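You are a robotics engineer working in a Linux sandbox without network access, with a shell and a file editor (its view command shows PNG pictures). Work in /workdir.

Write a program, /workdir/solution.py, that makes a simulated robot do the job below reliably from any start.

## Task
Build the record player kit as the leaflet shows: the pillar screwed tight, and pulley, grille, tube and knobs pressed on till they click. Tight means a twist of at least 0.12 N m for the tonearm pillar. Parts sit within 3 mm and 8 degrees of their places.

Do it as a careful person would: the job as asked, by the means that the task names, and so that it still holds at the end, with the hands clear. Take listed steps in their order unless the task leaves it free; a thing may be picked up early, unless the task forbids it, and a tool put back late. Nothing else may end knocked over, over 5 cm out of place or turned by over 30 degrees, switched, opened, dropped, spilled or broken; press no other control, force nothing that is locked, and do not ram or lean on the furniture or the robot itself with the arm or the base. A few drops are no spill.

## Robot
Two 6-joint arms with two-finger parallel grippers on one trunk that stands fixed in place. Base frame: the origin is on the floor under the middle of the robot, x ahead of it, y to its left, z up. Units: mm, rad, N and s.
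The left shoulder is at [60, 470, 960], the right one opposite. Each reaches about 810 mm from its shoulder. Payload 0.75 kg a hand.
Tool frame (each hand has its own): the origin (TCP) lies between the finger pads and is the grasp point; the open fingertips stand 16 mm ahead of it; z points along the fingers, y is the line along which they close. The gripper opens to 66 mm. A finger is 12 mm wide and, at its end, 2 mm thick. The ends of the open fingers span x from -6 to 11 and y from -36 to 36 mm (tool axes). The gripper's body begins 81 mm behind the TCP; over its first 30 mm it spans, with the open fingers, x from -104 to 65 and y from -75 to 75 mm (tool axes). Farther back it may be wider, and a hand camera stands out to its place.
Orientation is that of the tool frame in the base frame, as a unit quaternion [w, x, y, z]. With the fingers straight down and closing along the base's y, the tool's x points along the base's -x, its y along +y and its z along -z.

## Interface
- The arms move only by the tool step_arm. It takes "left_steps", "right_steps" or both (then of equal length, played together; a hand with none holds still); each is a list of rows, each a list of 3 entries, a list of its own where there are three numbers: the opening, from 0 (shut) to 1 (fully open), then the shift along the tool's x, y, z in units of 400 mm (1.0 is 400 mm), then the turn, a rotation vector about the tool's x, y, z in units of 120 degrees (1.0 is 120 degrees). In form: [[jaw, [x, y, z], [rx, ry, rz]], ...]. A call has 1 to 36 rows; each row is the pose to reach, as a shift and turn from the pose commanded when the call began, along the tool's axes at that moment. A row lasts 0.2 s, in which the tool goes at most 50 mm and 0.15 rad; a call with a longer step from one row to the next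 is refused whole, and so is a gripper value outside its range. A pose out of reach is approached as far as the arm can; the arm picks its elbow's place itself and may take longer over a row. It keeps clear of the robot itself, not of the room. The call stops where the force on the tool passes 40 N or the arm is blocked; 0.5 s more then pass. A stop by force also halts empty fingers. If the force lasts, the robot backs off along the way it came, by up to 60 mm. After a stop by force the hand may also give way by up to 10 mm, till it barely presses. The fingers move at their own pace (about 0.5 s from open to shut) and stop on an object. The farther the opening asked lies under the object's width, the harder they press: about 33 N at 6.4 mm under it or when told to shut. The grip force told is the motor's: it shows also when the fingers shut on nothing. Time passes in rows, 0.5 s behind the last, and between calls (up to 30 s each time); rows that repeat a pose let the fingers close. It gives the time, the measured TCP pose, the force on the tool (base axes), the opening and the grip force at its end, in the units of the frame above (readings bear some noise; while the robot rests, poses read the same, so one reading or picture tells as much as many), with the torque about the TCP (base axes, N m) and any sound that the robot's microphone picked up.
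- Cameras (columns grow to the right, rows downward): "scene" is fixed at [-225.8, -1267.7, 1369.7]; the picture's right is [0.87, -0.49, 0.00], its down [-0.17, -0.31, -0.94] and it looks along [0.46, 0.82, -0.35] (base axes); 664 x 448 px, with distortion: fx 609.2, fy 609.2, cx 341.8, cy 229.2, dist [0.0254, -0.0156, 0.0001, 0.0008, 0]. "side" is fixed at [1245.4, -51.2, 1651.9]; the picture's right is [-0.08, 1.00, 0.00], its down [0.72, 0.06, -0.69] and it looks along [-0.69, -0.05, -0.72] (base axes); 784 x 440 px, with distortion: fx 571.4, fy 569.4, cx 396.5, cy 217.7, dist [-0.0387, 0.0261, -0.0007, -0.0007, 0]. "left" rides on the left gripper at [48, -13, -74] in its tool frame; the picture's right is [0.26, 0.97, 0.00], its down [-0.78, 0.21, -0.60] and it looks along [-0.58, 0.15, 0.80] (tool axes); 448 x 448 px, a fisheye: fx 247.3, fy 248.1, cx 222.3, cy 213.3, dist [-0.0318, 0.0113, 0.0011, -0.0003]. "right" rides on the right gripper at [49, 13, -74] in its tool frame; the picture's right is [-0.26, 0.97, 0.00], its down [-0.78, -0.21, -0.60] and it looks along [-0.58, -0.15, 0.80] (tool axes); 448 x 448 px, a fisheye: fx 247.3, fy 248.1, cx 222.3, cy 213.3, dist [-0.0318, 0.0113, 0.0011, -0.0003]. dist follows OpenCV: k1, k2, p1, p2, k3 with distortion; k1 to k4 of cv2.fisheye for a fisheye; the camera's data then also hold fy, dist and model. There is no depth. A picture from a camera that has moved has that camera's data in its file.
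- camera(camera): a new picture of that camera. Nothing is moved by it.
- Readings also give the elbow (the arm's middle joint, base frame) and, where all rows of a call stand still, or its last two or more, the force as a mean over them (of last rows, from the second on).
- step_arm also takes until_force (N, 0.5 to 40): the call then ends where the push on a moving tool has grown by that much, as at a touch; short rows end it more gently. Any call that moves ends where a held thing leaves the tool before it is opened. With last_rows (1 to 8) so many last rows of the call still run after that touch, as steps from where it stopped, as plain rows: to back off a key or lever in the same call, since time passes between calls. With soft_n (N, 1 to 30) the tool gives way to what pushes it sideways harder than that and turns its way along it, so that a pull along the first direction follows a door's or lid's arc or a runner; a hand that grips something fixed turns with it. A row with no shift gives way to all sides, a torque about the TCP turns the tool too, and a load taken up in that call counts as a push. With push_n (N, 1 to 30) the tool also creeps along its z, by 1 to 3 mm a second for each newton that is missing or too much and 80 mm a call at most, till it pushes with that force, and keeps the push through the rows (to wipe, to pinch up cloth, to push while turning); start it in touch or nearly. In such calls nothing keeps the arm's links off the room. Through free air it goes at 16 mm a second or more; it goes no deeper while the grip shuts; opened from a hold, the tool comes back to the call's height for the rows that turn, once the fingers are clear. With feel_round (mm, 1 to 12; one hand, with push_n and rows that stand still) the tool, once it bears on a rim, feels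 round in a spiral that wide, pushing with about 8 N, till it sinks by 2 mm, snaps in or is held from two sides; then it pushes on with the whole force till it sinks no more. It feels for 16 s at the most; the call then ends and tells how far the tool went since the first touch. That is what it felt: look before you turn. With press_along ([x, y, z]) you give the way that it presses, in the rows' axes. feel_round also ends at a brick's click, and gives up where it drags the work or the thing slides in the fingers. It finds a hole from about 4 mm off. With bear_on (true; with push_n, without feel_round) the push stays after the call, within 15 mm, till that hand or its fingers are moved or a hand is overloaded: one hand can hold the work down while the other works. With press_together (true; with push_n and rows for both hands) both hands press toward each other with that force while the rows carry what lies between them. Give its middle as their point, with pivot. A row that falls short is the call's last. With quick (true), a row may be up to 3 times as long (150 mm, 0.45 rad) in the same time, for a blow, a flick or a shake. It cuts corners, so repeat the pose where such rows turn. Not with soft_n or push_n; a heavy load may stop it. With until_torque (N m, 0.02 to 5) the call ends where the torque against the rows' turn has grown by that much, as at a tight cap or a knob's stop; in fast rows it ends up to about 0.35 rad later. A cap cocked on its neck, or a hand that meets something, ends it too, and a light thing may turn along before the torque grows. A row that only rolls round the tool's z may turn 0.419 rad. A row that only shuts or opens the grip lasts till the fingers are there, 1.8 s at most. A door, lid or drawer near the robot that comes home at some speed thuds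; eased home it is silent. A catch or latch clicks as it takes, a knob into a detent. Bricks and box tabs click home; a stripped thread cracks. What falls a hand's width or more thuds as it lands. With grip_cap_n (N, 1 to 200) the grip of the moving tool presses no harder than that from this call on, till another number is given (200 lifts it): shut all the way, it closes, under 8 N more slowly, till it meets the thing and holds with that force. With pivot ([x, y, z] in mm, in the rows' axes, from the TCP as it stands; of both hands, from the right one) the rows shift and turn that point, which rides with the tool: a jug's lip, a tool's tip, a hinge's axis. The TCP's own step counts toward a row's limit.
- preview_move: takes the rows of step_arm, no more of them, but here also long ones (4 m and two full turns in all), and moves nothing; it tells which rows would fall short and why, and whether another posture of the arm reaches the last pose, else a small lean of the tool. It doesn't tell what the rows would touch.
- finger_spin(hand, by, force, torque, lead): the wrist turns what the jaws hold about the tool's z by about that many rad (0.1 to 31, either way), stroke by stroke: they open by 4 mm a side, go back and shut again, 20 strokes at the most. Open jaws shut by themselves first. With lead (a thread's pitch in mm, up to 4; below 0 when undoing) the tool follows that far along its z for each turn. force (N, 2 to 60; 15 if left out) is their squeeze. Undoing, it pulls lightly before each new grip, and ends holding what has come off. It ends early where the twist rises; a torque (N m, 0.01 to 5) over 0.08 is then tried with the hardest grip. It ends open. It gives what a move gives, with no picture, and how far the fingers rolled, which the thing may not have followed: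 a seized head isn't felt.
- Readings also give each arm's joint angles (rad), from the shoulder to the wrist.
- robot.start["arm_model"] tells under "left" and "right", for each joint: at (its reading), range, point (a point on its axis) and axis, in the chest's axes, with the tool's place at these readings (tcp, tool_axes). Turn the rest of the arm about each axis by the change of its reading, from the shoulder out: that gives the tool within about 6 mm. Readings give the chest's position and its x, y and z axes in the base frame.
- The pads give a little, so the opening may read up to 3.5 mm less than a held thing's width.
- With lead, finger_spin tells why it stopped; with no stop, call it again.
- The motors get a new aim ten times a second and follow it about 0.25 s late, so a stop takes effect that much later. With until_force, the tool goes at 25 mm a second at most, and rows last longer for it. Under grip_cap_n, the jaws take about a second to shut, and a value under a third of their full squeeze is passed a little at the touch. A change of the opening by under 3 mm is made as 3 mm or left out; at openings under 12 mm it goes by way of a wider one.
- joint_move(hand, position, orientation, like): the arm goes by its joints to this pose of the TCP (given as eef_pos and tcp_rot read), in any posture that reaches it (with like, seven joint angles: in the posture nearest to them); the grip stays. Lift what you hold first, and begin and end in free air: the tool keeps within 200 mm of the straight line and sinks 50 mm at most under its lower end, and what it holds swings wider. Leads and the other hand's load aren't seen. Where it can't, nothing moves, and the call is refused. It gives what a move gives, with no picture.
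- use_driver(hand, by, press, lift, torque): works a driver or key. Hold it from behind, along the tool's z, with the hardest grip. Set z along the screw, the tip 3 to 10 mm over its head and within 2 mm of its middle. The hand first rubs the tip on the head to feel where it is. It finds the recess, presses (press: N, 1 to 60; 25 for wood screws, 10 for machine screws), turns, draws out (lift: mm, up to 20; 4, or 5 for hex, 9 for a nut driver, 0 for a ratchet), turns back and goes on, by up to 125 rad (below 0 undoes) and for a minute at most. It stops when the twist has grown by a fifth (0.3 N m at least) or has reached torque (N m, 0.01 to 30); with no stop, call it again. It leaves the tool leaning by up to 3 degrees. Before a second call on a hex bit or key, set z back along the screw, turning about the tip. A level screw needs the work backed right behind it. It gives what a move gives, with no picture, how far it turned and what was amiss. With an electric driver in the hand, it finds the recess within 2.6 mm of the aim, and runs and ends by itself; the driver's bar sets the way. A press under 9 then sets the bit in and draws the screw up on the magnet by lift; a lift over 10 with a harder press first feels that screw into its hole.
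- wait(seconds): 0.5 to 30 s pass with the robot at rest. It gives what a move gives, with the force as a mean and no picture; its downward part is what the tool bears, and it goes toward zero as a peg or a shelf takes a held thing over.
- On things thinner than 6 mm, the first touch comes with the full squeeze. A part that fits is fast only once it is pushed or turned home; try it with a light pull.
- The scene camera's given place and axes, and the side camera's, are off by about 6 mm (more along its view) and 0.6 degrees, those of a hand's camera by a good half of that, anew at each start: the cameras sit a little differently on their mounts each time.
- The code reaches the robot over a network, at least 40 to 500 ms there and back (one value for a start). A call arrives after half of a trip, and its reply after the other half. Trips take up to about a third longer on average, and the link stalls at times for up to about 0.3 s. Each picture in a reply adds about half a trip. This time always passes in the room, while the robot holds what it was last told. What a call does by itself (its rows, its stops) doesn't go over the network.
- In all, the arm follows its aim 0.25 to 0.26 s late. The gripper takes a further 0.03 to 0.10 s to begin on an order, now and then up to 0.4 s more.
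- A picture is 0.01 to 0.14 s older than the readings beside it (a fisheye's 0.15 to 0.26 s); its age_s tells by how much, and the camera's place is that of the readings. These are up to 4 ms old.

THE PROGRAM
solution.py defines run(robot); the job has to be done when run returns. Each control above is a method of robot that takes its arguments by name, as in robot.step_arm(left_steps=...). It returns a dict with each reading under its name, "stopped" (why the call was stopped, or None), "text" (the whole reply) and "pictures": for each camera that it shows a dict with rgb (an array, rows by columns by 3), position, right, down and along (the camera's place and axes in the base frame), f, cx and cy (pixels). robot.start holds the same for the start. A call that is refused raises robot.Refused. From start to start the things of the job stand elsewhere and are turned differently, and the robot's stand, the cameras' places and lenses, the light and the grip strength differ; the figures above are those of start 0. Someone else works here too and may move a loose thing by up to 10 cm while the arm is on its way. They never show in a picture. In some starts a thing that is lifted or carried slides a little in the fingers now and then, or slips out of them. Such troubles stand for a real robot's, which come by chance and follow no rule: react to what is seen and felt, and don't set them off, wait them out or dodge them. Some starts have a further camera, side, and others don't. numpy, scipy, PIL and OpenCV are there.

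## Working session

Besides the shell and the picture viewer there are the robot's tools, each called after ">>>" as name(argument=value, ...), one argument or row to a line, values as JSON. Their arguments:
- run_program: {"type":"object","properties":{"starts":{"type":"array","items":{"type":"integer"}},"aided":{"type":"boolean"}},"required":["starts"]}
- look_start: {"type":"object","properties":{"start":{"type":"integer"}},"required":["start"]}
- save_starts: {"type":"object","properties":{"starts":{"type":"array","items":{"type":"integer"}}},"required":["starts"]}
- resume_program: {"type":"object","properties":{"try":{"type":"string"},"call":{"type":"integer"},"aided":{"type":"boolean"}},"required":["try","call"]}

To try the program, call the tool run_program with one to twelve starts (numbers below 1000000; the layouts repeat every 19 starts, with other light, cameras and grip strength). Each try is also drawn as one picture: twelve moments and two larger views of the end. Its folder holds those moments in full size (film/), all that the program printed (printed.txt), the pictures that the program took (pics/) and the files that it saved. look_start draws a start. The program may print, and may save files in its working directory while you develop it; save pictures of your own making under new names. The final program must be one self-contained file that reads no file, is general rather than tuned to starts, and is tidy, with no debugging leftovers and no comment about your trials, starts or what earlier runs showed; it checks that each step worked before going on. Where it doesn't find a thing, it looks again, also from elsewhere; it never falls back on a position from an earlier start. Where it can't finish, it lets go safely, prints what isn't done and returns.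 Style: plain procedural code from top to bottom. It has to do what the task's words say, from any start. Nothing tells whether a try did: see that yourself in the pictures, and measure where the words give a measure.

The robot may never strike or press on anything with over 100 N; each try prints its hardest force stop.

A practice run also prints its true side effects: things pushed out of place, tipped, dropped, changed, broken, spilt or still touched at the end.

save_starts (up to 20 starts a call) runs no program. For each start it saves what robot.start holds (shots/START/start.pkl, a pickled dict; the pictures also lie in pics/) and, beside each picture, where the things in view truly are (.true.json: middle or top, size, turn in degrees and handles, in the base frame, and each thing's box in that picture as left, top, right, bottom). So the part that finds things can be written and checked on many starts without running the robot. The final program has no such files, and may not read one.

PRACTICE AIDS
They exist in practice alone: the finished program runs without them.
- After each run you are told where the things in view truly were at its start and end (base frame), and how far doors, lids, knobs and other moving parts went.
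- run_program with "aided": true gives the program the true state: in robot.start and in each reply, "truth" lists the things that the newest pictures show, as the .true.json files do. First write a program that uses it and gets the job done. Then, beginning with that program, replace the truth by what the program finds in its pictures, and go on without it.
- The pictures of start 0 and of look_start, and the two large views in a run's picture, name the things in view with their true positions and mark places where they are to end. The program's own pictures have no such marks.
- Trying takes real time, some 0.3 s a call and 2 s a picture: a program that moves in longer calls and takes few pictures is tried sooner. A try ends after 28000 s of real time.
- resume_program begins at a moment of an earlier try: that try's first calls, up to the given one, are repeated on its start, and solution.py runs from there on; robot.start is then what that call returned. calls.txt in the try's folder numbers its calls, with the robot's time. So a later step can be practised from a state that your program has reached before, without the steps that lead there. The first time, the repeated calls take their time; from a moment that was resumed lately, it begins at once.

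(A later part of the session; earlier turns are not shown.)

```bash
cd /workdir && cat src/0*.py src/20_shapes.py src/25_kit.py
```

```text
# ---------------------------------------------------------------- shapes

SKY, PAPER, GREY, METAL, STEEL, DARK, CREAM, RED, ORANGE, BRASS, YELLOW, BLUE, GLASS = range(13)
LOOKS = np.array([    # by finish: hue and its spread (degrees), ranges of saturation and brightness, credit for white glare
    [208, 15, 0.05, 0.34, 0.42, 2.0, 0.85],
    [0, 45, -0.01, 0.3, 0.2, 2.0, 1.0],
    [0, 0, -0.03, 0.03, 0.2, 0.65, 0.6],
    [170, 40, -0.06, 0.12, 0.2, 2.0, 1.0],
    [250, 30, -0.05, 0.2, 0.0, 0.42, 0.8],
    [230, 30, -0.03, 0.15, 0.0, 0.37, 0.15],
    [42, 12, 0.04, 0.38, 0.28, 2.0, 0.8],
    [3, 8, 0.33, 1.0, 0.22, 2.0, 0.3],
    [25, 6, 0.4, 1.0, 0.3, 2.0, 0.3],
    [44, 9, 0.45, 1.0, 0.2, 2.0, 0.4],
    [54, 10, 0.3, 1.0, 0.45, 2.0, 0.4],
    [221, 8, 0.38, 1.0, 0.22, 2.0, 0.3]], np.float32)
SOLID = np.dtype([("frame", float, (4, 4)), ("half", float, 3), ("corner", float), ("finish", int)])
EDGE = np.dtype([("point", float, 3), ("along", float, 3), ("out", float, 3), ("face", float, 3),
                 ("other face", float, 3), ("sharp", bool), ("finish", int), ("bevel", float)])
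SKIN = np.dtype([("point", float, 3), ("out", float, 3), ("finish", int)])
HERE, NO_SOLIDS = np.eye(4), np.zeros(0, SOLID)


def spaced(low, high, step):
    count = int(np.ceil((high - low) / step - 1e-6))
    return low + (high - low) * (np.arange(count) + 0.5) / max(count, 1)


def level(angle):
    return np.stack([np.cos(angle), np.sin(angle), 0 * angle], -1)


def records(kind, frame, points, *fields):
    """A table of edge or skin samples, with its points and directions taken out of their frame."""
    table = np.zeros(len(points), kind)
    table["point"] = transform(frame, points)
    for name, field in zip(kind.names[1:], fields):
        table[name] = field @ frame[:3, :3].T if kind[name].shape else field
    return table


def outline(half_x, half_y, corner, step):
    """Points and outward normals round a rectangle with rounded corners."""
    core = np.array([half_x - corner, half_y - corner, 0])
    normals = [level(spaced(0, 2 * np.pi, min(step / corner, 0.7)))] if corner else []
    points = [np.sign(normal) * core + corner * normal for normal in normals]
    for normal in np.round(level(np.arange(4) * np.pi / 2)):
        along = np.abs(np.cross(UP, normal))
        points.append(normal * (core + corner) + np.outer(spaced(-core @ along, core @ along, step), along))
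        normals.append(np.tile(normal, (len(points[-1]), 1)))
    return np.vstack(points), np.vstack(normals)


def block(finish, half_x, half_y, low, high, frame=HERE, corner=0.0, bevel=0.8):
    """A solid with samples of its edges and of its skin."""
    step = max(2.5, (half_x + half_y) / 40)
    core = np.array([half_x - corner, half_y - corner, 0])
    solid = np.array([(frame @ shift(0, 0, (low + high) / 2), (half_x, half_y, (high - low) / 2), corner, finish)], SOLID)
    rim, out = outline(half_x, half_y, corner, step)
    edges, skin = [], []
    for z, cap in ((low, -UP), (high, UP)):
        edges.append(records(EDGE, frame, rim + z * UP, np.cross(UP, out), out + cap, out, cap, True, finish, bevel))
        skin += [records(SKIN, frame, rim[::skip] * share + z * UP, cap, finish) for skip, share in ((2, 0.85), (3, 0.6))]
    facet = np.pi / (32 if corner else 4)
    angles = spaced(0, 2 * np.pi, 2 * facet)
    for z in spaced(low, high, step):
        points = np.sign(level(angles)) * core + corner * level(angles) + z * UP
        edges.append(records(EDGE, frame, points, UP, level(angles), level(angles - facet), level(angles + facet),
                             not corner, finish, 0 if corner else bevel))
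    skin += [records(SKIN, frame, rim[::2] + z * UP, out[::2], finish) for z in spaced(low, high, 2 * step)]
    shown = slice(0 if finish == GLASS else None)
    return {"solids": solid, "edges": np.concatenate(edges)[shown], "skin": np.concatenate(skin)[shown],
            "hull": np.vstack([table["point"][::2] for table in edges[:2] + skin[4:]])}


def rod(finish, radius, low, high, frame=HERE, bevel=0.8):
    return block(finish, radius, radius, low, high, frame, radius, bevel)


def mark(finish, half_x, half_y, corner, frame, side=1):
    """The border of a patch on a face, or with side -1 of a hole in it."""
    rim, out = outline(half_x, half_y, corner, max(2.5, (half_x + half_y) / 40))
    return {"edges": records(EDGE, frame, rim, np.cross(UP, out), side * out, UP, -UP, True, finish)}


def bore(finish, radius, x, y, z, frame=HERE):
    return mark(finish, radius, radius, radius, frame @ shift(x, y, z), -1)


def patch(finish, half_x, half_y, corner, frame):
    return {**mark(finish, half_x, half_y, corner, frame), "skin": block(finish, half_x, half_y, 0, 0, frame)["skin"]}


def plain(piece):
    """The piece as an obstacle only."""
    return {"solids": piece["solids"], "hull": piece["hull"]}


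def gaps(solids, points):
    """The signed distance from each solid to each point."""
    return gaps_within(solids, transform(inverse(solids["frame"]), points))


def gaps_within(solids, local):
    beyond = np.abs(local) - solids["half"][:, None]
    corner = solids["corner"][:, None]
    x, y, z = beyond[..., 0] + corner, beyond[..., 1] + corner, beyond[..., 2]
    flat = np.hypot(np.maximum(x, 0), np.maximum(y, 0)) + np.minimum(np.maximum(x, y), 0) - corner
    return np.hypot(np.maximum(flat, 0), np.maximum(z, 0)) + np.minimum(np.maximum(flat, z), 0)


def join(*pieces):
    """One shape from pieces, without the samples that lie on or in another piece."""
    shape = {key: np.concatenate([piece[key] for piece in pieces if key in piece]) for key in ("solids", "hull")}
    for key in ("edges", "skin"):
        table = np.concatenate([piece[key] for piece in pieces if key in piece])
        shape[key] = table[(gaps(opaque(shape["solids"]), table["point"]) < 0.05).sum(0) < 2]
    return shape


def moved(shape, pose):
    tables = {key: records(shape[key].dtype, pose, *[shape[key][field] for field in shape[key].dtype.names]) for key in ("edges", "skin")}
    return {"solids": placed(shape["solids"], pose), "hull": transform(pose, shape["hull"]), **tables}


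def opaque(solids):
    return solids[solids["finish"] != GLASS]


def placed(solids, pose):
    solids = solids.copy()
    solids["frame"] = pose @ solids["frame"]
    return solids


# ---------------------------------------------------------------- the kit

TABLE, TRAY_HEIGHT, PLINTH_HEIGHT = 740.0, 6.0, 40.0
FLIP, ALONG_Y, ACROSS = turn("x", np.pi), turn("x", -np.pi / 2), turn("z", np.pi / 2)
HOLES = {"motor": (13.4, -105, -36), "bush": (9.4, -55, 0), "pillar": (4.3, 55, 62),
         "speaker": (13.5, 112, 72), "tube": (7.4, 112, 5)}    # radius and place in the plinth's top
POST, REST_SLOT, KNOB_SHAFTS = shift(-92, -17.3, 0), shift(55, -28, 0), (shift(117, -40, 0), shift(117, -84, 0))
LEAFLET_PAGE = turn("y", -1.045) @ shift(153, 0, 0)


def tray(rings, *others):
    """A tray with its holders. A ring is given by its place, radius and height."""
    return join(block(GREY, 150, 125, -TRAY_HEIGHT, 0, corner=12), *others,
                *[rod(GREY, radius, 0, height, shift(x, y, 0)) for x, y, radius, height in rings],
                *[bore(GREY, radius - 4, x, y, height) for x, y, radius, height in rings])


def ring(finish, radius, inner, height, bevel):
    return join(rod(finish, radius, 0, height, bevel=bevel), bore(finish, inner, 0, 0, height), bore(finish, inner, 0, 0, 0, FLIP))


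SHAPES = {
    "plinth": join(
        plain(block(SKY, 150, 110, 8 - PLINTH_HEIGHT, 0, corner=16)), patch(SKY, 149, 109, 15.5, HERE),
        mark(SKY, 7.4, 5.4, 0, REST_SLOT, -1), *[bore(SKY, *hole, 0) for hole in HOLES.values()],
        plain(rod(METAL, 6, 0, 12, POST)), plain(rod(METAL, 2.5, 12, 24, POST)),
        *[plain(rod(METAL, radius, 0, top, shaft)) for shaft in KNOB_SHAFTS for radius, top in ((6.6, 3), (3, 14))]),
    "left tray": tray([(-110, 85, 13, 19), (-110, 0, 8.7, 21), (-110, -85, 17, 21)], plain(rod(GREY, 20, 0, 14, shift(50, 0, 0)))),
    "right tray": tray([(114, 30, 8.2, 13), (114, -30, 11, 11), (114, -93, 17.4, 15)],
                       *[block(GREY, 11, 2, 0, 16, shift(39, y, 0)) for y in (-39, -21)],
                       *[plain(block(GREY, 8, 2, 0, 13, shift(39, y, 0))) for y in (21, 39)],
                       *[plain(block(GREY, 5, 2.5, 0, 18, shift(-41, y, 0))) for y in (87, 103)],
                       plain(rod(GREY, 10, 0, 10, shift(52, 95, 0)))),
    "leaflet": join(plain(block(PAPER, 156, 214, -80, 0, LEAFLET_PAGE)), patch(PAPER, 153, 211, 0, LEAFLET_PAGE)),
    "robot": join(block(DARK, 170, 600, 750, 835)),
    "motor": join(rod(BLUE, 15, 0, 9, bevel=1), rod(METAL, 11.9, -19.6, 0), rod(METAL, 1.8, 9, 21.4)),
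    "bush": join(ring(BRASS, 14, 4.7, 9, 0.6), rod(BRASS, 7.9, -18, 0), bore(BRASS, 4.7, 0, 0, 18, FLIP)),
    "idler": ring(RED, 15, 3.2, 11, 1),
    "pulley": ring(BRASS, 7, 2.6, 14, 1),
    "hub": join(rod(CREAM, 25, 0, 16, bevel=0.5), rod(METAL, 3.4, -20, 0), rod(METAL, 3.4, 16, 38), rod(METAL, 2, 38, 40)),
    "platter": join(rod(DARK, 84.5, 0, 10), bore(DARK, 15.6, 36, 0, 10), bore(DARK, 15.6, -36, 0, 10), bore(DARK, 4.8, 0, 0, 10)),
    "adapter": ring(YELLOW, 19, 4.1, 11, 1.6),
    "rest": join(block(DARK, 9, 7, 0, 47), block(DARK, 6, 4, -14, 0),
                 *[block(DARK, 2.2, 7, 47, 56, shift(x, 0, 0)) for x in (-6.8, 6.8)]),
    "pillar": join(rod(METAL, 11.5, 0, 43, bevel=1), rod(METAL, 2.5, -11.5, 0), rod(METAL, 2, 43, 58)),
    "tonearm": join(
        rod(DARK, 11, -8, 8), bore(DARK, 3.5, 0, 0, 8), rod(METAL, 3.8, -121, -11, ALONG_Y),
        rod(DARK, 7, 15, 18, ALONG_Y), rod(METAL, 3.7, 11, 44, ALONG_Y),
        block(DARK, 10.6, 14.5, -3, 3, shift(0, -135.5, 0), 3), mark(DARK, 6.5, 9.3, 0, shift(0, -136, 3), -1)),
    "counterweight": ring(STEEL, 12, 4.5, 18, 1.5),
    "cartridge": join(block(RED, 9, 12, 0, 12, bevel=1.1), block(RED, 5.5, 8.5, -12, 0)),
    "tube": join(rod(DARK, 11, 0, 12), rod(DARK, 5.9, -10, 0), rod(METAL, 6.5, 12, 38), rod(GLASS, 10, 12, 55)),
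    "speaker": join(rod(DARK, 21, 0, 9, bevel=1.2), rod(METAL, 12, -14, 0)),
    "grille": join(rod(CREAM, 25, 0, 14, bevel=0.5), bore(CREAM, 22, 0, 0, 0, FLIP)),
    "knob": join(rod(ORANGE, 11, 0, 16), bore(ORANGE, 4, 0, 0, 0, FLIP)),
}


def part(parent, seat, depth, grips, tilts, spins=None, click=False, reversible=False):
    """A part slides down its own z by depth into its seat on its parent. A grip is a frame whose y the
    fingers close along, and a width. On a level floor the part rests at one of its tilts and, unless it
    is round, at one of its spins. These angles are degrees."""
    grips = [(shift(0, 0, frame) if np.isscalar(frame) else frame, width) for frame, width in grips]
    return {"parent": parent, "seat": seat, "depth": depth, "grips": grips, "tilts": np.radians(tilts),
            "spins": np.radians(spins or [0]), "round": spins is None, "click": click, "reversible": reversible}


def in_hole(name):
    return shift(*HOLES[name][1:], 0)


KIT = {    # in the order of the leaflet
    "motor": part("plinth", in_hole("motor"), 20, [(4.5, 30), (-9, 24)], (0, 81)),
    "bush": part("plinth", in_hole("bush"), 18, [(4.5, 28), (-9, 16)], (0, 71, 180)),
    "pulley": part("motor", shift(0, 0, 10), 11.5, [(7, 14)], (0, 90), click=True, reversible=True),
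    "idler": part("plinth", POST @ shift(0, 0, 12), 12, [(5.5, 30)], (0, 90), reversible=True),
    "hub": part("bush", shift(0, 0, 9), 20, [(8, 50), (28, 7), (-11, 7)], (0, 44, 90, 134)),
    "platter": part("hub", shift(0, 0, 16), 24, [(shift(0, 0, 5) @ ACROSS, 43)], (0,), (0,)),
    "adapter": part("platter", shift(0, 0, 10), 14, [(5.5, 38)], (0, 90), reversible=True),
    "rest": part("plinth", REST_SLOT, 14, [(34, 14), (shift(0, 0, 40) @ ACROSS, 18)], (0, 90), (0, 90)),
    "pillar": part("plinth", in_hole("pillar"), 11.5, [(33, 23), (22, 23)], (0, 90)),
    "tonearm": part("pillar", shift(0, 0, 51), 15, [(shift(0, y, 0) @ turn("z", side * np.pi / 2), width)
                                                    for y, width in ((0, 22), (-35, 8)) for side in (1, -1)], (0,), (0,)),
    "counterweight": part("tonearm", ALONG_Y @ shift(0, 0, 18), 26, [(9, 24)], (0, 90), reversible=True),
    "cartridge": part("tonearm", shift(0, -136, 3), 12, [(shift(0, 0, 6) @ ACROSS, 18), (6, 24)], (0, 74, 90, 180), (0, 90)),
    "tube": part("plinth", in_hole("tube"), 10, [(7, 22), (28, 20)], (0, 91), click=True),
    "speaker": part("plinth", in_hole("speaker"), 14, [(4.5, 42), (-7, 24)], (0, 57, 180)),
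    "grille": part("speaker", shift(0, 0, 1), 8, [(7, 50)], (0, 90, 180), click=True),
    "knob 1": part("plinth", KNOB_SHAFTS[0] @ shift(0, 0, 3), 11, [(8, 22)], (0, 90, 180), click=True),
    "knob 2": part("plinth", KNOB_SHAFTS[1] @ shift(0, 0, 3), 11, [(8, 22)], (0, 90, 180), click=True),
}
SEARCH_ORDER = ("platter", "adapter", "idler", "motor", "bush", "knob 1", "knob 2", "cartridge", "hub", "grille",
                "tonearm", "rest", "pulley", "speaker", "tube", "counterweight", "pillar")    # the most distinct first


# ---------------------------------------------------------------- the gripper

FINGER = np.array([    # sections of a finger: z, least and most x, inner and outer y from the pad
    [15.9, -1.7, 8.5, 0.0, 2.5],
    [0.0, -6.3, 11.5, 0.0, 9.5],
    [-38.0, -20.0, 19.0, 4.0, 28.0],
    [-53.0, -26.0, 27.0, 6.0, 33.0],
    [-75.0, -25.0, 25.0, 0.0, 40.0]])


def finger_sections(heights, width):
    """The corners of both fingers at these tool heights: finger, height, corner, xyz."""
    low, high, inner, outer = (np.interp(-heights, -FINGER[:, 0], column) for column in FINGER.T[1:])
    corners = np.array([(x, y + width / 2, heights) for x, y in ((low, inner), (high, inner), (high, outer), (low, outer))])
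    return corners.transpose(2, 0, 1) * np.array([[1, 1, 1], [1, -1, 1]])[:, None, None]


def hand_points(width):
    """Points all over the hand, the denser the nearer they are to the fingertips."""
    corners = finger_sections(np.array([15.9, 11, 5, -2, -10, -19, -29, -40, -53, -65]), width)
    rail = itertools.product((-25, 25), range(-75, 76, 25), (-75, -102))
    housing = [(x, y, z) for x, z in ((-60, -98), (-100, -98), (-117, -122), (66, -72), (66, -95)) for y in (-25, 0, 25)]
    wrist = itertools.product((-35, 35), (-35, 35), (-150, -230))
    return np.vstack([corners.reshape(-1, 3), (corners + np.roll(corners, 1, 2)).reshape(-1, 3) / 2, [*rail, *housing, *wrist]])


def fingertip_shape():
    """The outline that the tips of the open fingers show to their own camera."""
    lines = np.array([[(-1.7, 33, 15.9), (-8, 34.5, -5), (-1, 0, 0)], [(-1.7, 33, 15.9), (8, 33, 15.9), (0, 0, 1)],
                      [(8.4, 35, 15.9), (12.3, 45, -5), (0, 1, 0)]])
    edges = [records(EDGE, HERE, np.linspace(start, end, 10)[1:-1], unit(end - start), out, -UP, UP, True, DARK)
             for start, end, out in np.vstack([lines, lines * [1, -1, 1]])]
    return {"solids": NO_SOLIDS, "edges": np.concatenate(edges)}cat: 'src/0*.py': No such file or directory
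```

```bash
cd /workdir && cat src/30_vision.py src/40_calibration.py
```

```text
# ---------------------------------------------------------------- pictures

TABLE_COLOUR = np.array([0.502, 0.57, 0.545], np.float32)
FIELD = np.stack(np.meshgrid(np.arange(200, 800, 4.0), np.arange(-600, 680, 4.0), [TABLE + 14], indexing="ij"), -1)[:, :, 0]


def lens(view, local):
    """The pixels of points that are given in the camera's frame."""
    radial = length(local[..., :2]) + 1e-9
    angle = np.arctan2(radial, local[..., 2])
    scale = angle * np.polyval(view["bend"], angle ** 2) / radial
    return (local[..., :2] * scale[..., None] * view["focal"] + view["centre"]).astype(np.float32)


def project(view, points, pose=HERE):
    return lens(view, transform(inverse(view["pose"]) @ pose, points))


def sample(image, pixels, mode=cv2.INTER_LINEAR):
    if not pixels.size:
        return np.zeros(pixels.shape[:-1] + image.shape[2:], image.dtype)
    values = cv2.remap(image, pixels.reshape(len(pixels), -1, 2).astype(np.float32), None, mode)
    return values.reshape(pixels.shape[:-1] + image.shape[2:])


def make_view(arm, picture):
    """A hand camera's picture with its pose, the pixels that the hand leaves free, and colours balanced on the table."""
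    tool = make_pose((camera_pose(picture) @ inverse(arm["given_mount"]))[:3, :3], arm["read"][:3, 3])
    view = {"hand": arm["hand"], "joints": solve_joints(inverse(arm["shoulder"]) @ tool), "width": arm["width"],
            "focal": np.array([picture["f"], picture["fy"]]), "centre": np.array([picture["cx"], picture["cy"]]),
            "bend": np.r_[picture["dist"][::-1], 1.0]}
    place_view(arm, view)
    rgb = picture["rgb"].astype(np.float32)
    pixels = project(view, FIELD[::3, ::3])
    gains = TABLE_COLOUR / (sample(cv2.blur(rgb, (5, 5)), pixels)[sample(view["free"], pixels) > 0] + 1)
    if "tint" not in arm:
        greenness = np.minimum(gains[:, 0], gains[:, 2]) / gains[:, 1]
        arm["tint"] = np.median((gains / gains[:, 1:2])[greenness > np.median(greenness)], 0)
    table = np.abs(gains / gains[:, 1:2] - arm["tint"]).max(1) < 0.04
    if table.sum() > 50:
        arm["gain"] = np.percentile(gains[table, 1], 40)
    view["rgb"] = (rgb + 2 * np.maximum(rgb - 240, 0)) * np.float32(arm["tint"] * arm["gain"])
    return view


def place_view(arm, view):
    """Give a view the pose and the finger mask that follow from its arm's calibration."""
    view["tool"] = tool_at(arm, view["joints"])
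    view["pose"] = view["tool"] @ arm["mount"]
    free = np.zeros((448, 448), np.uint8)
    cv2.circle(free, tuple(int(v) for v in view["centre"]), 247, 1, -1)
    free[385:] = 0
    for finger in project(view, finger_sections(np.linspace(15.5, -75, 13), view["width"]), view["tool"]):
        for ends in zip(finger, finger[1:]):
            cv2.fillConvexPoly(free, cv2.convexHull(np.vstack(ends).round().astype(np.int32)), 0)
    view["free"] = cv2.erode(free, np.ones((5, 5)), borderValue=0)


def likeness(colours, finish, glare=1.0):
    """How well colours suit a finish, from 0 to 1."""
    if not colours.size:
        return np.zeros(colours.shape[:-1])
    hsv = cv2.cvtColor(np.maximum(colours, 0).reshape(1, -1, 3), cv2.COLOR_RGB2HSV).reshape(colours.shape)
    hue, saturation, value = np.moveaxis(hsv, -1, 0)
    saturation = saturation * np.minimum(value / 0.3, 1)
    own_hue, spread, pale, vivid, dim, bright, credit = np.moveaxis(LOOKS[finish], -1, 0)
    toward, aside = saturation * np.cos(np.radians(hue - own_hue)), saturation * np.sin(np.radians(hue - own_hue))
    misses = ((np.abs(aside) - 0.025) / (0.03 + np.radians(spread) * np.abs(toward)) - 0.5,
              np.maximum((pale - toward) / (0.04 + 0.4 * np.abs(pale)), (toward - vivid) / (0.04 + 0.4 * vivid)),
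              np.maximum(dim - value, value - bright) / 0.1)
    white = np.clip((colours.min(-1) - 0.56) / 0.06, 0, 1)
    return np.maximum(np.prod([np.clip(1 - miss, 0, 1) for miss in misses], 0), glare * credit * white)


def hidden(solids, eye, points):
    """Which points lie behind one of the solids."""
    frames = inverse(solids["frame"])
    start = transform(frames, points + 1.5 * unit(eye - points))
    ray = transform(frames, np.atleast_2d(eye)) - start + 1e-9
    half = solids["half"][:, None] - 0.25
    enter = np.maximum(((-np.sign(ray) * half - start) / ray).max(-1), 0)
    leave = np.minimum(((np.sign(ray) * half - start) / ray).min(-1), 1)
    nearest = np.clip(-dot(start[..., :2], ray[..., :2]) / dot(ray[..., :2], ray[..., :2]), enter, leave)
    return ((enter < leave) & (gaps_within(solids, start + nearest[..., None] * ray) < -0.2)).any(0)


def facing(table, eye):
    """Which samples of a shape face the eye (one or an array of eyes), and which lie on its silhouette."""
    sight = eye[..., None, :] - table["point"]
    if table.dtype == SKIN:
        front = dot(unit(sight), table["out"]) > 0.3
        return front, front
    one, other = dot(sight, table["face"]) > 0, dot(sight, table["other face"]) > 0
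    return (one != other) | (one & other & table["sharp"]), one != other


def in_sight(view, shape, kind, pose, blockers):
    """The edge or skin samples that a view shows, whether they lie on the silhouette, and their pixels."""
    eye = transform(inverse(pose), view["pose"][:3, 3])
    front, contour = facing(shape[kind], eye)
    table, contour = shape[kind][front], contour[front]
    pixels = project(view, table["point"], pose)
    seen = sample(view["free"], pixels, cv2.INTER_NEAREST) > 0
    solids = opaque(np.concatenate([shape["solids"], placed(blockers, inverse(pose))]))
    seen[seen] = ~hidden(solids, eye, table["point"][seen])
    return table[seen], contour[seen], pixels[seen], eye


# ---------------------------------------------------------------- fitting shapes to pictures

def edge_clues(view, shape, pose, blockers, reach):
    """For each edge sample in sight: how a twist of the shape moves it across itself (pixels), its worth,
    and the offsets and strengths of the picture's edges within reach of it."""
    edges, contour, pixels, eye = in_sight(view, shape, "edges", pose, blockers)
    across = unit(np.cross(edges["point"] - eye, edges["along"]))
    across *= np.sign(dot(across, edges["out"]))[:, None]
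    along = unit(project(view, edges["point"] + 0.3 * edges["along"], pose) - pixels)
    normal = along[:, ::-1] * [1, -1]
    gain = dot(project(view, edges["point"] + 0.3 * across, pose) - pixels, normal) / 0.3
    normal *= np.sign(gain)[:, None]
    steps = np.arange(-reach - 2.5, reach + 2.6, 0.5)
    lines = pixels[:, None] + steps[:, None] * normal[:, None]
    one, other = (sample(view["rgb"], lines + side * along[:, None], cv2.INTER_CUBIC) for side in (-0.75, 0.75))
    colours = (one + other) / 2
    light = np.where((edges["finish"] == METAL)[:, None, None], colours, colours ** 2)
    slope = length(light[:, 5:-3] - light[:, 3:-5] + light[:, 6:-2] - light[:, 2:-6])
    contrast = np.maximum(length(colours[:, 7:-1] - colours[:, 1:-7]) - length(one - other)[:, 4:-4], 0)
    contrast /= 0.05 + 0.15 * colours[:, 4:-4].max(-1)
    like = likeness(colours, edges["finish"][:, None])
    inside = like[:, :-8]
    suits = np.where(contour[:, None], 0.2 + 0.35 * inside + 0.45 * np.clip(inside - like[:, 8:], 0, 1), 0.6)
    free = sample(view["free"], lines, cv2.INTER_NEAREST)[:, 4:-4]
    before, peak, after = slope[:, :-2], slope[:, 1:-1], slope[:, 2:]
    strength = (peak >= before) * (peak > after) * (suits * free * contrast ** 2 / (1 + contrast ** 2))[:, 1:-1]
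    offsets = steps[5:-5] + 0.25 * np.clip((after - before) / np.maximum(2 * peak - before - after, 1e-6), -1, 1)
    jut = dot(across, edges["out"])
    offsets += (np.abs(gain) * edges["bevel"] * np.where(contour, jut - 1, 0.3 * jut))[:, None]
    moves = np.c_[np.cross(edges["point"], across), across] * np.abs(gain)[:, None]
    return moves, np.where(contour, 1.0, 0.4), offsets, strength


def stiffness(turns, shifts):
    """The information in a pose that is known to so many rad and mm."""
    return np.diag(np.r_[np.ones(3) * turns, np.ones(3) * shifts] ** -2.0)


def refine(views, shape, pose, trust, blockers=NO_SOLIDS, reaches=(5, 3, 2, 1.5)):
    """Draw a shape onto the edges in the views. Gives its pose and the information that they hold on it."""
    start, information = pose, np.zeros((6, 6))
    for reach in reaches:
        moves, worth, offsets, strength = map(np.concatenate, zip(*[edge_clues(view, shape, pose, blockers, reach) for view in views]))
        rows, twist, strayed = np.arange(len(moves)), np.zeros(6), to_twist(inverse(start) @ pose)
        for spread in reach * np.array([0.7, 0.6, 0.5, 0.4, 0.35]):
            pull = strength / (1 + ((offsets - (moves @ twist)[:, None]) / spread) ** 2) ** 1.5
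            best = pull.argmax(1)
            weighted = moves.T * (worth * pull[rows, best] / spread ** 2)
            information = weighted @ moves
            twist = np.linalg.solve(information + trust, weighted @ offsets[rows, best] - trust @ strayed)
        pose = pose @ from_twist(twist)
    return pose, information


def agreement(views, shape, pose, blockers=NO_SOLIDS):
    """How well the views bear out a shape at a pose by its edges and colours, from 0 to 1."""
    found, sought, alike, tried = 0.0, 5.0, 0.0, 1.0
    for view in views:
        _, worth, offsets, strength = edge_clues(view, shape, pose, blockers, 2)
        found += worth @ (strength * np.exp(-0.5 * offsets ** 2)).max(1)
        sought += worth.sum()
        skin, _, pixels, _ = in_sight(view, shape, "skin", pose, blockers)
        alike += likeness(sample(view["rgb"], pixels), skin["finish"]).sum()
        tried += len(skin)
    return found / sought * alike / tried


def floor_maps(view, centre, count, grain, finishes):
    """A view laid onto a level grid: its edges in eight directions and its likeness to some finishes.
    Each map is zero where the view tells nothing."""
    steps = np.arange(-2 * count, 2 * count + 1) * grain / 2
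    pixels = project(view, centre + np.stack(np.broadcast_arrays(steps[:, None], steps, 0), -1))
    colours = cv2.GaussianBlur(sample(view["rgb"], pixels), (3, 3), 0.6)
    by_x, by_y = np.gradient(colours, axis=(0, 1))
    cosine, sine = dot(by_x, by_x) - dot(by_y, by_y), 2 * dot(by_x, by_y)
    size = np.hypot(cosine, sine) + 0.04 ** 2
    maps = [cv2.dilate(np.maximum(cosine * c + sine * s, 0) ** 2 / size ** 2, np.ones((3, 3)))[::2, ::2] - 0.25
            for c, s, _ in level(np.arange(8) * np.pi / 4).tolist()]
    maps += [likeness(colours[::2, ::2], finish) - 0.6 for finish in finishes]
    return np.array(maps, np.float32) * sample(view["free"], pixels[::2, ::2], cv2.INTER_NEAREST)


def search(views, shape, poses, span, grain, count):
    """Slide a shape in each of these poses over the views, up to span sideways. Gives the best few poses."""
    centre = transform(poses, shape["hull"].mean(0)).mean(0)
    slide = int(span / grain)
    extent = slide + int(1.6 * length(shape["hull"] - shape["hull"].mean(0)).max() / grain) + 4
    finishes = np.unique(shape["skin"]["finish"])
    scores = np.zeros((len(poses), 2 * slide + 1, 2 * slide + 1))
    for view in views:
        maps = floor_maps(view, centre, extent, grain, finishes)
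        windows = np.lib.stride_tricks.sliding_window_view(maps, scores.shape[1:], (1, 2))
        eye = view["pose"][:3, 3]
        eyes = transform(inverse(poses), eye)
        for table in (shape["edges"], shape["skin"]):
            which, index = np.nonzero(facing(table, eyes)[1])
            seen = ~hidden(opaque(shape["solids"]), eyes[which], table["point"][index])
            which, shown = which[seen], table[index[seen]]
            rays = dot(poses[which, :3, :3], shown["point"][:, None]) + poses[which, :3, 3] - eye
            spots = (eye - centre + rays * (centre[2] - eye[2]) / rays[:, 2:])[:, :2]
            cells = np.clip(np.round(spots / grain).astype(int) + extent - slide, 0, 2 * (extent - slide))
            if table.dtype == EDGE:
                across = np.cross(rays, dot(poses[which, :3, :3], shown["along"][:, None]))
                layers = np.round(heading(across) * 8 / np.pi).astype(int) % 8
            else:
                layers = 8 + np.searchsorted(finishes, shown["finish"])
            for rows in np.split(np.arange(len(which)), np.flatnonzero(np.diff(which)) + 1):
                scores[which[rows[:1]]] += windows[layers[rows], cells[rows, 0], cells[rows, 1]].sum(0) / (len(rows) + 1)
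    scores = scores.reshape(len(poses), -1)
    x, y = np.array(np.divmod(scores.argmax(1), 2 * slide + 1)) - slide
    best = []
    for pose in (shift(x * grain, y * grain, 0) @ poses)[np.argsort(-scores.max(1))]:
        if len(best) < count and all(np.sum(pose[:3, :3] * other[:3, :3]) < 2.75 for other in best):
            best.append(pose)
    return best


# ---------------------------------------------------------------- calibration

ARM_DOUBT = np.r_[0.02, 0.02, 0.03, 0.05, 0.05, 0.05, 0.006, 0.006, 3, 3, 5, 0.006, 0.006, 0.006, 4, 4, 4]


def set_errors(arm, errors):
    """Take on joint offsets and errors in the poses of the arm's base and of its camera."""
    arm["errors"], arm["offsets"] = errors, errors[:6]
    arm["base"] = arm["shoulder"] @ from_twist(np.insert(errors[6:11], 2, 0.0))
    arm["mount"] = arm["given_mount"] @ from_twist(errors[11:])


def on_table(x, y, yaw):
    """The pose of the plinth as it stands on the table."""
    return shift(x, y, TABLE + PLINTH_HEIGHT) @ turn("z", yaw)


def plinth_guesses(cell, view):
    """Where a view may show the plinth, the most likely first."""
    shape, plinth = SHAPES["plinth"], cell["poses"].get("plinth")
    if plinth is None:
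        yield from search([view], shape, on_table(510, 40, spaced(0, 2 * np.pi, 0.08)), 220, 8, 3)
    else:
        yield plinth
        yield from search([view], shape, plinth @ turn("z", np.arange(-0.45, 0.46, 0.045)), 130, 6, 1)


def sight_plinth(cell, view):
    """Where a view's camera sees the plinth and how surely, or None if it doesn't see it clearly."""
    shape, best, sighting = SHAPES["plinth"], 0.35, None
    for guess in plinth_guesses(cell, view):
        pose, information = refine([view], shape, guess, stiffness(0.05, 20), reaches=(12, 8, 5, 3, 2, 1.5))
        doubt = np.linalg.inv(information + stiffness(1, 1000)) + np.linalg.inv(stiffness(0.002, 0.4))
        score = agreement([view], shape, pose)
        if score > best and np.trace(doubt[3:, 3:]) < 4.0:
            best, sighting = score, {"hand": view["hand"], "joints": view["joints"], "seen": inverse(view["pose"]) @ pose,
                                     "weight": np.linalg.cholesky(np.linalg.inv(doubt)).T}
        if best > 0.55:
            break
    return sighting


def plinth_misses(cell, errors, stands):
    """How far each sighting of the plinth, and each hand's fingertips, lie from where they should be."""
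    for hand, own in zip(HANDS, np.split(errors, 2)):
        set_errors(cell[hand], own)
    base, offsets, mount = (np.array([cell[one["hand"]][key] for one in cell["sightings"]]) for key in ("base", "offsets", "mount"))
    joints, seen, weight = (np.array([one[key] for one in cell["sightings"]]) for key in ("joints", "seen", "weight"))
    miss = inverse(base @ arm_frames(joints + offsets)[-1] @ mount @ seen) @ on_table(*stands.T)
    tips = [np.r_[0, 0, 0, (cell[hand]["mount"] @ cell[hand]["fingertips"])[:3, 3] / 0.25]
            for hand in HANDS if "fingertips" in cell[hand]]
    return np.vstack([dot(weight, to_twist(miss)[:, None]), *tips])


def solve_calibration(cell):
    """Find the errors of both arms that bring the sightings of the plinth together. The plinth may have been
    moved between any two of them; a move that comes out small is taken for none."""
    count, plinth = len(cell["sightings"]), cell["poses"]["plinth"]
    errors, doubt = np.r_[cell["left"]["errors"], cell["right"]["errors"]], np.r_[ARM_DOUBT, ARM_DOUBT]
    moves, leeway = np.zeros((count, 3)), np.full(count, 8.0)
    moves[0] = *plinth[:2, 3], heading(plinth[:3, 0])
    for tolerance in (1e3, 30, 10, 4, 2, 2, 2, 2):
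        stands = moves.cumsum(0)
        misses = plinth_misses(cell, errors, stands)
        by_error = [plinth_misses(cell, errors + nudge, stands) - misses for nudge in np.eye(len(errors)) * 1e-6]
        by_stand = [plinth_misses(cell, errors, stands + nudge) - misses for nudge in np.eye(3) * 1e-6]
        slopes = np.array(by_error + [slope * later[:, None] for later in np.tri(len(misses), count).T for slope in by_stand]) * 1e6
        weights = 1 / np.sqrt(1 + np.mean(misses ** 2, 1, keepdims=True) / tolerance ** 2)
        slopes, trust = (slopes * weights).reshape(len(slopes), -1), np.r_[doubt, np.outer(np.r_[1e6, leeway[1:]], [1, 1, 0.003]).ravel()] ** -2
        step = np.linalg.solve(slopes @ slopes.T + np.diag(trust), slopes @ (misses * weights).ravel() + trust * np.r_[errors, moves.ravel()])
        errors, moves = errors - step[:len(errors)], moves - step[len(errors):].reshape(-1, 3)
        leeway = 0.01 + length(moves * [1, 1, 200]) ** 2 / 12
    plinth_misses(cell, errors, moves.cumsum(0))
    cell["poses"]["plinth"] = on_table(*moves.sum(0))
    for view in cell["views"]:
        place_view(cell[view["hand"]], view)
    return moves


def learn_from(cell, view):
    """Add what a view shows of the plinth to the calibration. Tells whether it shows it."""
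    sighting = sight_plinth(cell, view)
    if sighting:
        cell["poses"].setdefault("plinth", view["pose"] @ sighting["seen"])
        cell["sightings"].append(sighting)
        solve_calibration(cell)
    return bool(sighting)
```

```bash
cd /workdir && cat src/45_finding.py src/50_moving.py
```

```text
# ---------------------------------------------------------------- finding things

SURE = 0.5                                # a score at which a search needs to go no further
LIKELY = 0.15                             # a score below which a part counts as not seen
PERCH = {"platter": 14, "tonearm": 8}     # how high these parts lie on their holders


def shape_of(name):
    return SHAPES[name.rstrip(" 12")]


def obstacles(cell, without=()):
    """The solids of all things whose poses are known."""
    return np.concatenate([NO_SOLIDS] + [placed(shape_of(name)["solids"], pose)
                                         for name, pose in cell["poses"].items() if name not in without])


def near(solids, place, distance):
    return solids[gaps(solids, place[None])[:, 0] < distance]


def middle(name, pose):
    hull = shape_of(name)["hull"]
    return transform(pose, (hull.min(0) + hull.max(0)) / 2)


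def radius_of(name):
    return length(shape_of(name)["hull"] - middle(name, HERE)).max()


def set_down(name, poses, place, floor):
    """These poses of a part, shifted so that it lies on a floor at a place."""
    lowest = transform(poses, shape_of(name)["hull"])[..., 2].min(-1)
    return make_pose(None, np.c_[(place - middle(name, poses))[:, :2], floor - lowest]) @ poses


def flipped(name, pose):
    """The pose of a part that is turned end for end about the middle of its body."""
    body = shape_of(name)["solids"]["frame"][0]
    return pose @ body @ FLIP @ inverse(body)


def floor_at(cell, places):
    """The height of the table, tray, plinth or platter under a place or an array of them."""
    floors = np.full(np.shape(places)[:-1], TABLE)
    for name in {"left tray", "right tray", "plinth", "platter"} & cell["poses"].keys():
        body = placed(SHAPES[name]["solids"][:1], cell["poses"][name])
        height = body["frame"][0, 2, 3]
        over = gaps(body, np.reshape(places, (-1, 3)) * [1, 1, 0] + height * UP).reshape(floors.shape) < 0
        floors = np.maximum(floors, over * (height + body["half"][0, 2]))
    return floors


def best_views(views, place, radius, count):
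    """The views that show a place best, from different sides."""
    ring = place + radius * level(np.arange(8) * np.pi / 4)
    sights = np.array([view["pose"][:3, 3] for view in views]) - place
    worth = np.array([sample(view["free"], project(view, np.vstack([ring, place]))).mean() ** 3 for view in views])
    worth *= np.minimum(unit(sights)[:, 2], 0.8) ** 2 / length(sights)
    chosen = []
    while len(chosen) < count and worth.max() > 0.0004:
        chosen.append(worth.argmax())
        worth *= np.minimum(length(unit(sights) - unit(sights[chosen[-1]])) / 0.5, 1)
    return [views[index] for index in chosen]


def resting_poses(name, place, floor, tilts):
    """The ways in which a part may lie at a place with these tilts."""
    step = min(0.3, 7 / radius_of(name))
    poses = []
    for tilt, spin in itertools.product(tilts, KIT[name]["spins"]):
        share = max(np.sin(tilt), 0.01) if KIT[name]["round"] else 1.0
        poses.append(turn("z", spaced(0, 2 * np.pi, step / share)) @ turn("y", tilt) @ turn("z", spin))
    return set_down(name, np.concatenate(poses), place, floor)


def gliding(name, pose, tilt, height):
    """The information in a pose that is free to glide and swivel, and known so well in tilt and height."""
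    lever = np.eye(6)
    lever[3:, :3] = np.cross(middle(name, HERE), np.eye(3))
    lever = np.kron(np.eye(2), pose[:3, :3]) @ lever
    return lever.T @ stiffness([tilt, tilt, 0.3], [8, 8, height]) @ lever


def likely_places(cell, name, views):
    """Where the views show the part's main finish and some edges, off the things that are known, and how strongly."""
    body = shape_of(name)["solids"][0]
    finish = body["finish"]
    known = [transform(pose, shape_of(other)["hull"][::2]) for other, pose in cell["poses"].items()
             if other != name and other in (*KIT, "leaflet")]
    field = FIELD + np.maximum(floor_at(cell, FIELD) - TABLE - TRAY_HEIGHT, 0)[..., None] * UP
    alike, busy, total = np.zeros((3,) + field.shape[:2], np.float32)
    for view in views:
        unknown = view["free"].copy()
        for hull in known:
            if transform(inverse(view["pose"]), hull)[:, 2].min() > 0:
                cv2.fillConvexPoly(unknown, cv2.convexHull(project(view, hull).astype(np.int32)), 0)
        pixels, sight = project(view, field), view["pose"][:3, 3] - field
        weight = sample(cv2.erode(unknown, np.ones((5, 5))), pixels) * (150 * sight[..., 2] / dot(sight, sight)) ** 3
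        contrast = cv2.morphologyEx(view["rgb"], cv2.MORPH_GRADIENT, np.ones((5, 5)))
        alike += weight * likeness(sample(view["rgb"], pixels), finish, 1 if finish in (METAL, CREAM) else 0)
        busy += weight * np.clip(sample(contrast, pixels).max(-1) / 0.15 - 0.4, 0, 1)
        total += weight
    heat = np.prod([cv2.GaussianBlur(layer / (total + 0.05), (0, 0), max(1.8, body["half"].max() / 10)) for layer in (alike, busy)], 0)
    others = obstacles(cell, (name, "left tray", "right tray", "plinth"))
    while heat.max() > 0.02:
        place = field.reshape(-1, 3)[heat.argmax()]
        taken = len(near(others, place, 2)) > 0
        if not taken:
            yield place, heat.max()
        heat[length(field - place) < (10 if taken else max(26, body["half"].max()))] = 0


def judge(cell, name, views, pose):
    """How well the views bear out a part at a pose where it must neither float nor run into other things."""
    shape, centre = shape_of(name), middle(name, pose)
    others, body = near(obstacles(cell, (name,)), centre, 150), shape["solids"][:1]
    core = transform(pose, 0.75 * shape["hull"][gaps(body, shape["hull"])[0] < 0.1] + 0.25 * body["frame"][0, :3, 3])
    depths = np.maximum(-gaps(others, core).min(0, initial=9), TABLE - 2 - core[:, 2])
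    floating = transform(pose, shape["hull"])[:, 2].min() - floor_at(cell, centre) - PERCH.get(name, 0)
    natural = abs(floating) < 2 and np.abs(np.arccos(np.clip(pose[2, 2], -1, 1)) - KIT[name]["tilts"]).min() < 0.06
    return (agreement(views, shape, pose, others) * np.clip(1 - 4 * np.mean(depths > 0), 0, 1)
            * np.interp(floating, [-12, -7, 14, 28], [0, 1, 1, 0]) * (1 if natural else 0.85))


def find_at(cell, name, views, place):
    """The best pose of a part near a place, with its score. It may rest on the floor or lean on something."""
    shape, radius, kit = shape_of(name), radius_of(name), KIT[name]
    views = best_views(views, place, radius, 4)
    if not views:
        return 0.0, None
    others, floor = near(obstacles(cell, (name,)), place, radius + 80), floor_at(cell, place) + PERCH.get(name, 0)
    reach = (20, 2) if radius < 30 else (30, 2) if radius < 50 else (110, 3)
    guesses = search(views[:3], shape, resting_poses(name, place, floor, kit["tilts"]), *reach, 3)
    poses = [refine(views, shape, guess, gliding(name, guess, 0.005, 0.1), others, (6, 4, 2, 1.5))[0] for guess in guesses]
    leaning = np.radians([22, 50, 76, 104, 130][:3 if kit["reversible"] else 5] if kit["round"] else [8])
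    guesses = [search(views[:3], shape, resting_poses(name, place, floor + rise, tilts), *reach, 1)[0]
               for rise, tilts in ((1, leaning), (11, kit["tilts"]))]
    guesses.append(max(poses, key=lambda pose: judge(cell, name, views, pose)))
    poses = guesses[-1:] + [refine(views, shape, guess, stiffness(0.3, 8), others, (6, 4, 3, 2, 1.5))[0] for guess in guesses]
    poses += [flipped(name, pose) for pose in poses if kit["round"]]
    return max(((judge(cell, name, views, pose), pose) for pose in poses if pose[2, 2] > -0.1 or not kit["reversible"]),
               key=lambda found: found[0])


def find(cell, name, views):
    """The best pose of a part anywhere in the views, with its score."""
    best, enough = (0.0, None), 0.0
    for place, heat in itertools.islice(likely_places(cell, name, views), 10):
        if best[0] > SURE or heat < enough:
            break
        found = find_at(cell, name, views, place)
        if found[0] > best[0]:
            best, enough = found, 1.8 * found[0] * heat
    return best


def find_furniture(cell, name, views, place):
    """The pose of a tray or of the leaflet, which stands level somewhere round a place."""
    shape = SHAPES[name]
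    poses = shift(*place) @ turn("z", np.arange(-0.4, 0.41, 0.04))
    guess = search(best_views(views, np.array(place), 120, 6), shape, poses, 180, 6, 1)[0]
    return refine(views, shape, guess, stiffness([1e-4, 1e-4, 0.1], [10, 10, 0.01]), obstacles(cell, (name,)), (8, 5, 3, 2))[0]


def find_parts(cell, names, views):
    for name in SEARCH_ORDER:
        if name in names:
            cell["poses"].pop(name, None)
            score, pose = find(cell, name, views)
            if score > LIKELY:
                cell["poses"][name] = pose


# ---------------------------------------------------------------- moving and looking

OVERHEAD = TABLE + 105    # no loose thing stands as high as this


def clearance(solids, tools, points, enough):
    """How near the points of each tool pose come to the solids, up to a distance that is enough."""
    cloud = transform(tools, points).reshape(-1, 3)
    least = np.full(len(cloud), float(enough))
    extents = dot(np.abs(solids["frame"][:, :3, :3]), solids["half"][:, None]) + enough
    lows, highs = solids["frame"][:, :3, 3] - extents, solids["frame"][:, :3, 3] + extents
    x, y, z = cloud.T.copy()
    for index in np.flatnonzero(np.all((lows < cloud.max(0, initial=-1e9)) & (highs > cloud.min(0, initial=1e9)), 1)):
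        low, high = lows[index], highs[index]
        close = np.flatnonzero((z < high[2]) & (x > low[0]) & (x < high[0]) & (y > low[1]) & (y < high[1]))
        least[close] = np.minimum(least[close], gaps(solids[index:index + 1], cloud[close])[0])
    return least.reshape(len(tools), len(points)).min(1)


def carried_points(arm):
    """Points of the hand and of the part in it."""
    held = [transform(arm["held pose"], shape_of(arm["held"])["hull"])] if arm["held"] else []
    return np.vstack([hand_points(max(arm["jaw"], arm["width"])), *held])


def travel(cell, hand, joints):
    """Go through free air to these joints, in an arch that is high enough, with the other arm out of the way."""
    arm = cell[hand]
    for other in HANDS:
        if other != hand and not cell[other]["parked"]:
            park(cell, other)
    share = np.linspace(0, 1, 41)[:, None]
    rise = np.clip(np.sin(np.pi * share) * 1.4, 0, 1)
    onward = (1 - np.cos(np.pi * np.clip(1.3 * share - 0.15, 0, 1))) / 2
    points, solids = carried_points(arm), obstacles(cell)
    for lift in (0, 0.05, 0.1, 0.16, 0.24, 0.35):
        path = arm["joints"] + onward * (joints - arm["joints"]) + rise * lift * np.array([0, -1, 0, 0, 0.6, 0])
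        tools = tool_at(arm, path)
        room = np.minimum(clearance(solids, tools, points, 30), transform(tools, points)[..., 2].min(1) - TABLE - 30)
        if np.all(room >= np.minimum(np.where(share[:, 0] < 0.5, room[0], room[-1]) - 2 + 25 * rise[:, 0] ** 2, 25)):
            break
    arm["parked"] = False
    play(cell, hand, aims_along(arm, paced(path, 30 if arm["held"] else 45), afresh=True))
    if arm["astray"]:
        jump(cell, hand, joints)


def park(cell, hand):
    travel(cell, hand, park_joints(cell[hand]))
    cell[hand]["parked"] = True


def hold_still(cell, hand, rows, **options):
    play(cell, hand, [cell[hand]["aim"]] * rows, **options)


def look(cell, hand):
    """A new view from a hand's camera, taken once the arm is at rest."""
    arm = cell[hand]
    for _ in range(4):
        before = arm["read"]
        hold_still(cell, hand, 1)
        if length(arm["read"][:3, 3] - before[:3, 3]) < 1:
            break
    view = make_view(arm, cell["robot"].camera(camera=hand)["pictures"][hand])
    cell["views"] = cell["views"][-60:] + [view]
    return view


def viewpoints(cell, hand, places, distances):
    """Joints from which the camera may look at some places, the lines of sight, and which of these are free."""
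    arm, count = cell[hand], 2500
    draw = cell["dice"].uniform
    tools = tool_pose(np.zeros(3), draw(-np.pi, np.pi, count), draw(0, 0.85, count), draw(-np.pi, np.pi, count))
    target = arm["mount"][:3, 3] + draw(*distances, (count, 1)) * [-0.25, 0, 0.97]
    tools[:, :3, 3] = cell["dice"].choice(places, count) - dot(tools[:, :3, :3], target[:, None])
    joints, points = joints_for(arm, tools), hand_points(JAW_OPEN)
    good = within_limits(joints) & (joints[:, 2] > 0.5) & (transform(tools, points)[..., 2].min(1) > OVERHEAD)
    good[good] = clearance(obstacles(cell), tools[good], points, 30) > 25
    cameras = tools[good] @ arm["mount"]
    pixels = lens(arm["open view"], transform(inverse(cameras), places))
    return joints[good], cameras[:, None, :3, 3] - places, sample(cv2.erode(arm["open view"]["free"], np.ones((41, 41)), borderValue=0), pixels)


def visit(cell, hand, stations):
    """Look from each of these sets of joints, the nearest first, with the fingers open."""
    arm, stations = cell[hand], list(stations)
    arm["jaw"] = JAW_OPEN
    while stations:
        travel(cell, hand, stations.pop(np.argmin([length((joints - arm["joints"]) * [2, 2, 1, 1, 1, 1]) for joints in stations])))
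        yield look(cell, hand)


def look_over(cell, hand, places, count):
    """Views that together show these places closely, from above and from several sides."""
    joints, sights, free = viewpoints(cell, hand, places, (170, 300))
    sides = np.maximum(unit(sights) @ unit(level(np.arange(4) * np.pi / 2) + 2 * UP).T, 0) ** 8
    worth = sides * (free * (200 / length(sights)) ** 2)[..., None]
    chosen = []
    for _ in range(min(count, len(joints))):
        chosen.append(np.sqrt(worth + worth[chosen].sum(0)).sum((1, 2)).argmax())
    return list(visit(cell, hand, joints[chosen]))


def calibrate(cell, hand):
    """Find the plinth, look at it in very different postures, and solve for the arm's errors."""
    arm = cell[hand]
    side = np.sign(arm["shoulder"][1, 3])
    for x, y, spin in ((480, 110, 0.0), (430, 50, 0.6), (510, 200, -0.6), (380, 160, 0.0)):
        arm["open view"] = next(visit(cell, hand, [joints_for(arm, tool_pose([x, y * side, 1040], -0.7 * side, 0.35, spin))]))
        if learn_from(cell, arm["open view"]):
            break
    else:
        return False
    joints = viewpoints(cell, hand, transform(cell["poses"]["plinth"], 40 * level(np.arange(6.0))), (200, 320))[0]
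    joints, chosen = joints[np.abs(joints[:, 5]) < 2], [arm["joints"]]
    for _ in range(6):
        chosen.append(joints[length((joints[:, None] - np.array(chosen)) * [2, 1, 1, 1, 2, 0.6]).min(1).argmax()])
    for view in visit(cell, hand, chosen[1:]):
        learn_from(cell, view)
    steady = np.median([view["rgb"] for view in cell["views"] if view["hand"] == hand], 0)
    fingers = dict(view, rgb=steady, pose=HERE, free=np.ones_like(view["free"]))
    arm["fingertips"] = refine([fingers], fingertip_shape(), inverse(arm["mount"]), stiffness(0.004, 3), reaches=(10, 6, 3, 2, 1.5))[0]
    solve_calibration(cell)
    return True


def reachable_field(cell, hand):
    """Places all over the part of the table that a hand can work on."""
    places = FIELD[::8, ::8].reshape(-1, 3)
    return places[length(places - cell[hand]["shoulder"][:3, 3]) < 790]


def survey(cell):
    """Calibrate both arms, look over the table, and find everything on it. Tells whether the plinth was found."""
    poses = cell["poses"]
    for hand, side in zip(HANDS, (1, -1)):
        if not calibrate(cell, hand):
            return False
        places, tray = reachable_field(cell, hand), hand + " tray"
        places = places[(places[:, 0] > 320) & (gaps(obstacles(cell, ("left tray",)), places).min(0) > 0)]
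        for view in look_over(cell, hand, places, 5):
            learn_from(cell, view)
        poses[tray] = find_furniture(cell, tray, cell["views"], (550, poses["plinth"][1, 3] + 310 * side, TABLE + TRAY_HEIGHT))
        poses["leaflet"] = find_furniture(cell, "leaflet", cell["views"], (730, poses["plinth"][1, 3], TABLE))
        for view in look_over(cell, hand, places[gaps(placed(SHAPES[tray]["solids"], poses[tray]), places)[0] < 70], 9):
            learn_from(cell, view)
    for name in ("left tray", "right tray", "leaflet"):
        poses[name] = find_furniture(cell, name, cell["views"], poses[name][:3, 3])
    find_parts(cell, KIT, cell["views"])
    return True


def look_again(cell, names, spots, radius):
    """Look for these parts anew within a radius of some spots."""
    views = []
    for hand, side in zip(HANDS, (1, -1)):
        places = reachable_field(cell, hand)
        places = places[(places[:, 1] * side > 0) & (length((places[:, None] - spots)[..., :2]).min(1) < radius)]
        if len(places) > 3:
            views += look_over(cell, hand, places, min(2 + len(places) // 30, 13))
    if views:
        find_parts(cell, names, views)
```

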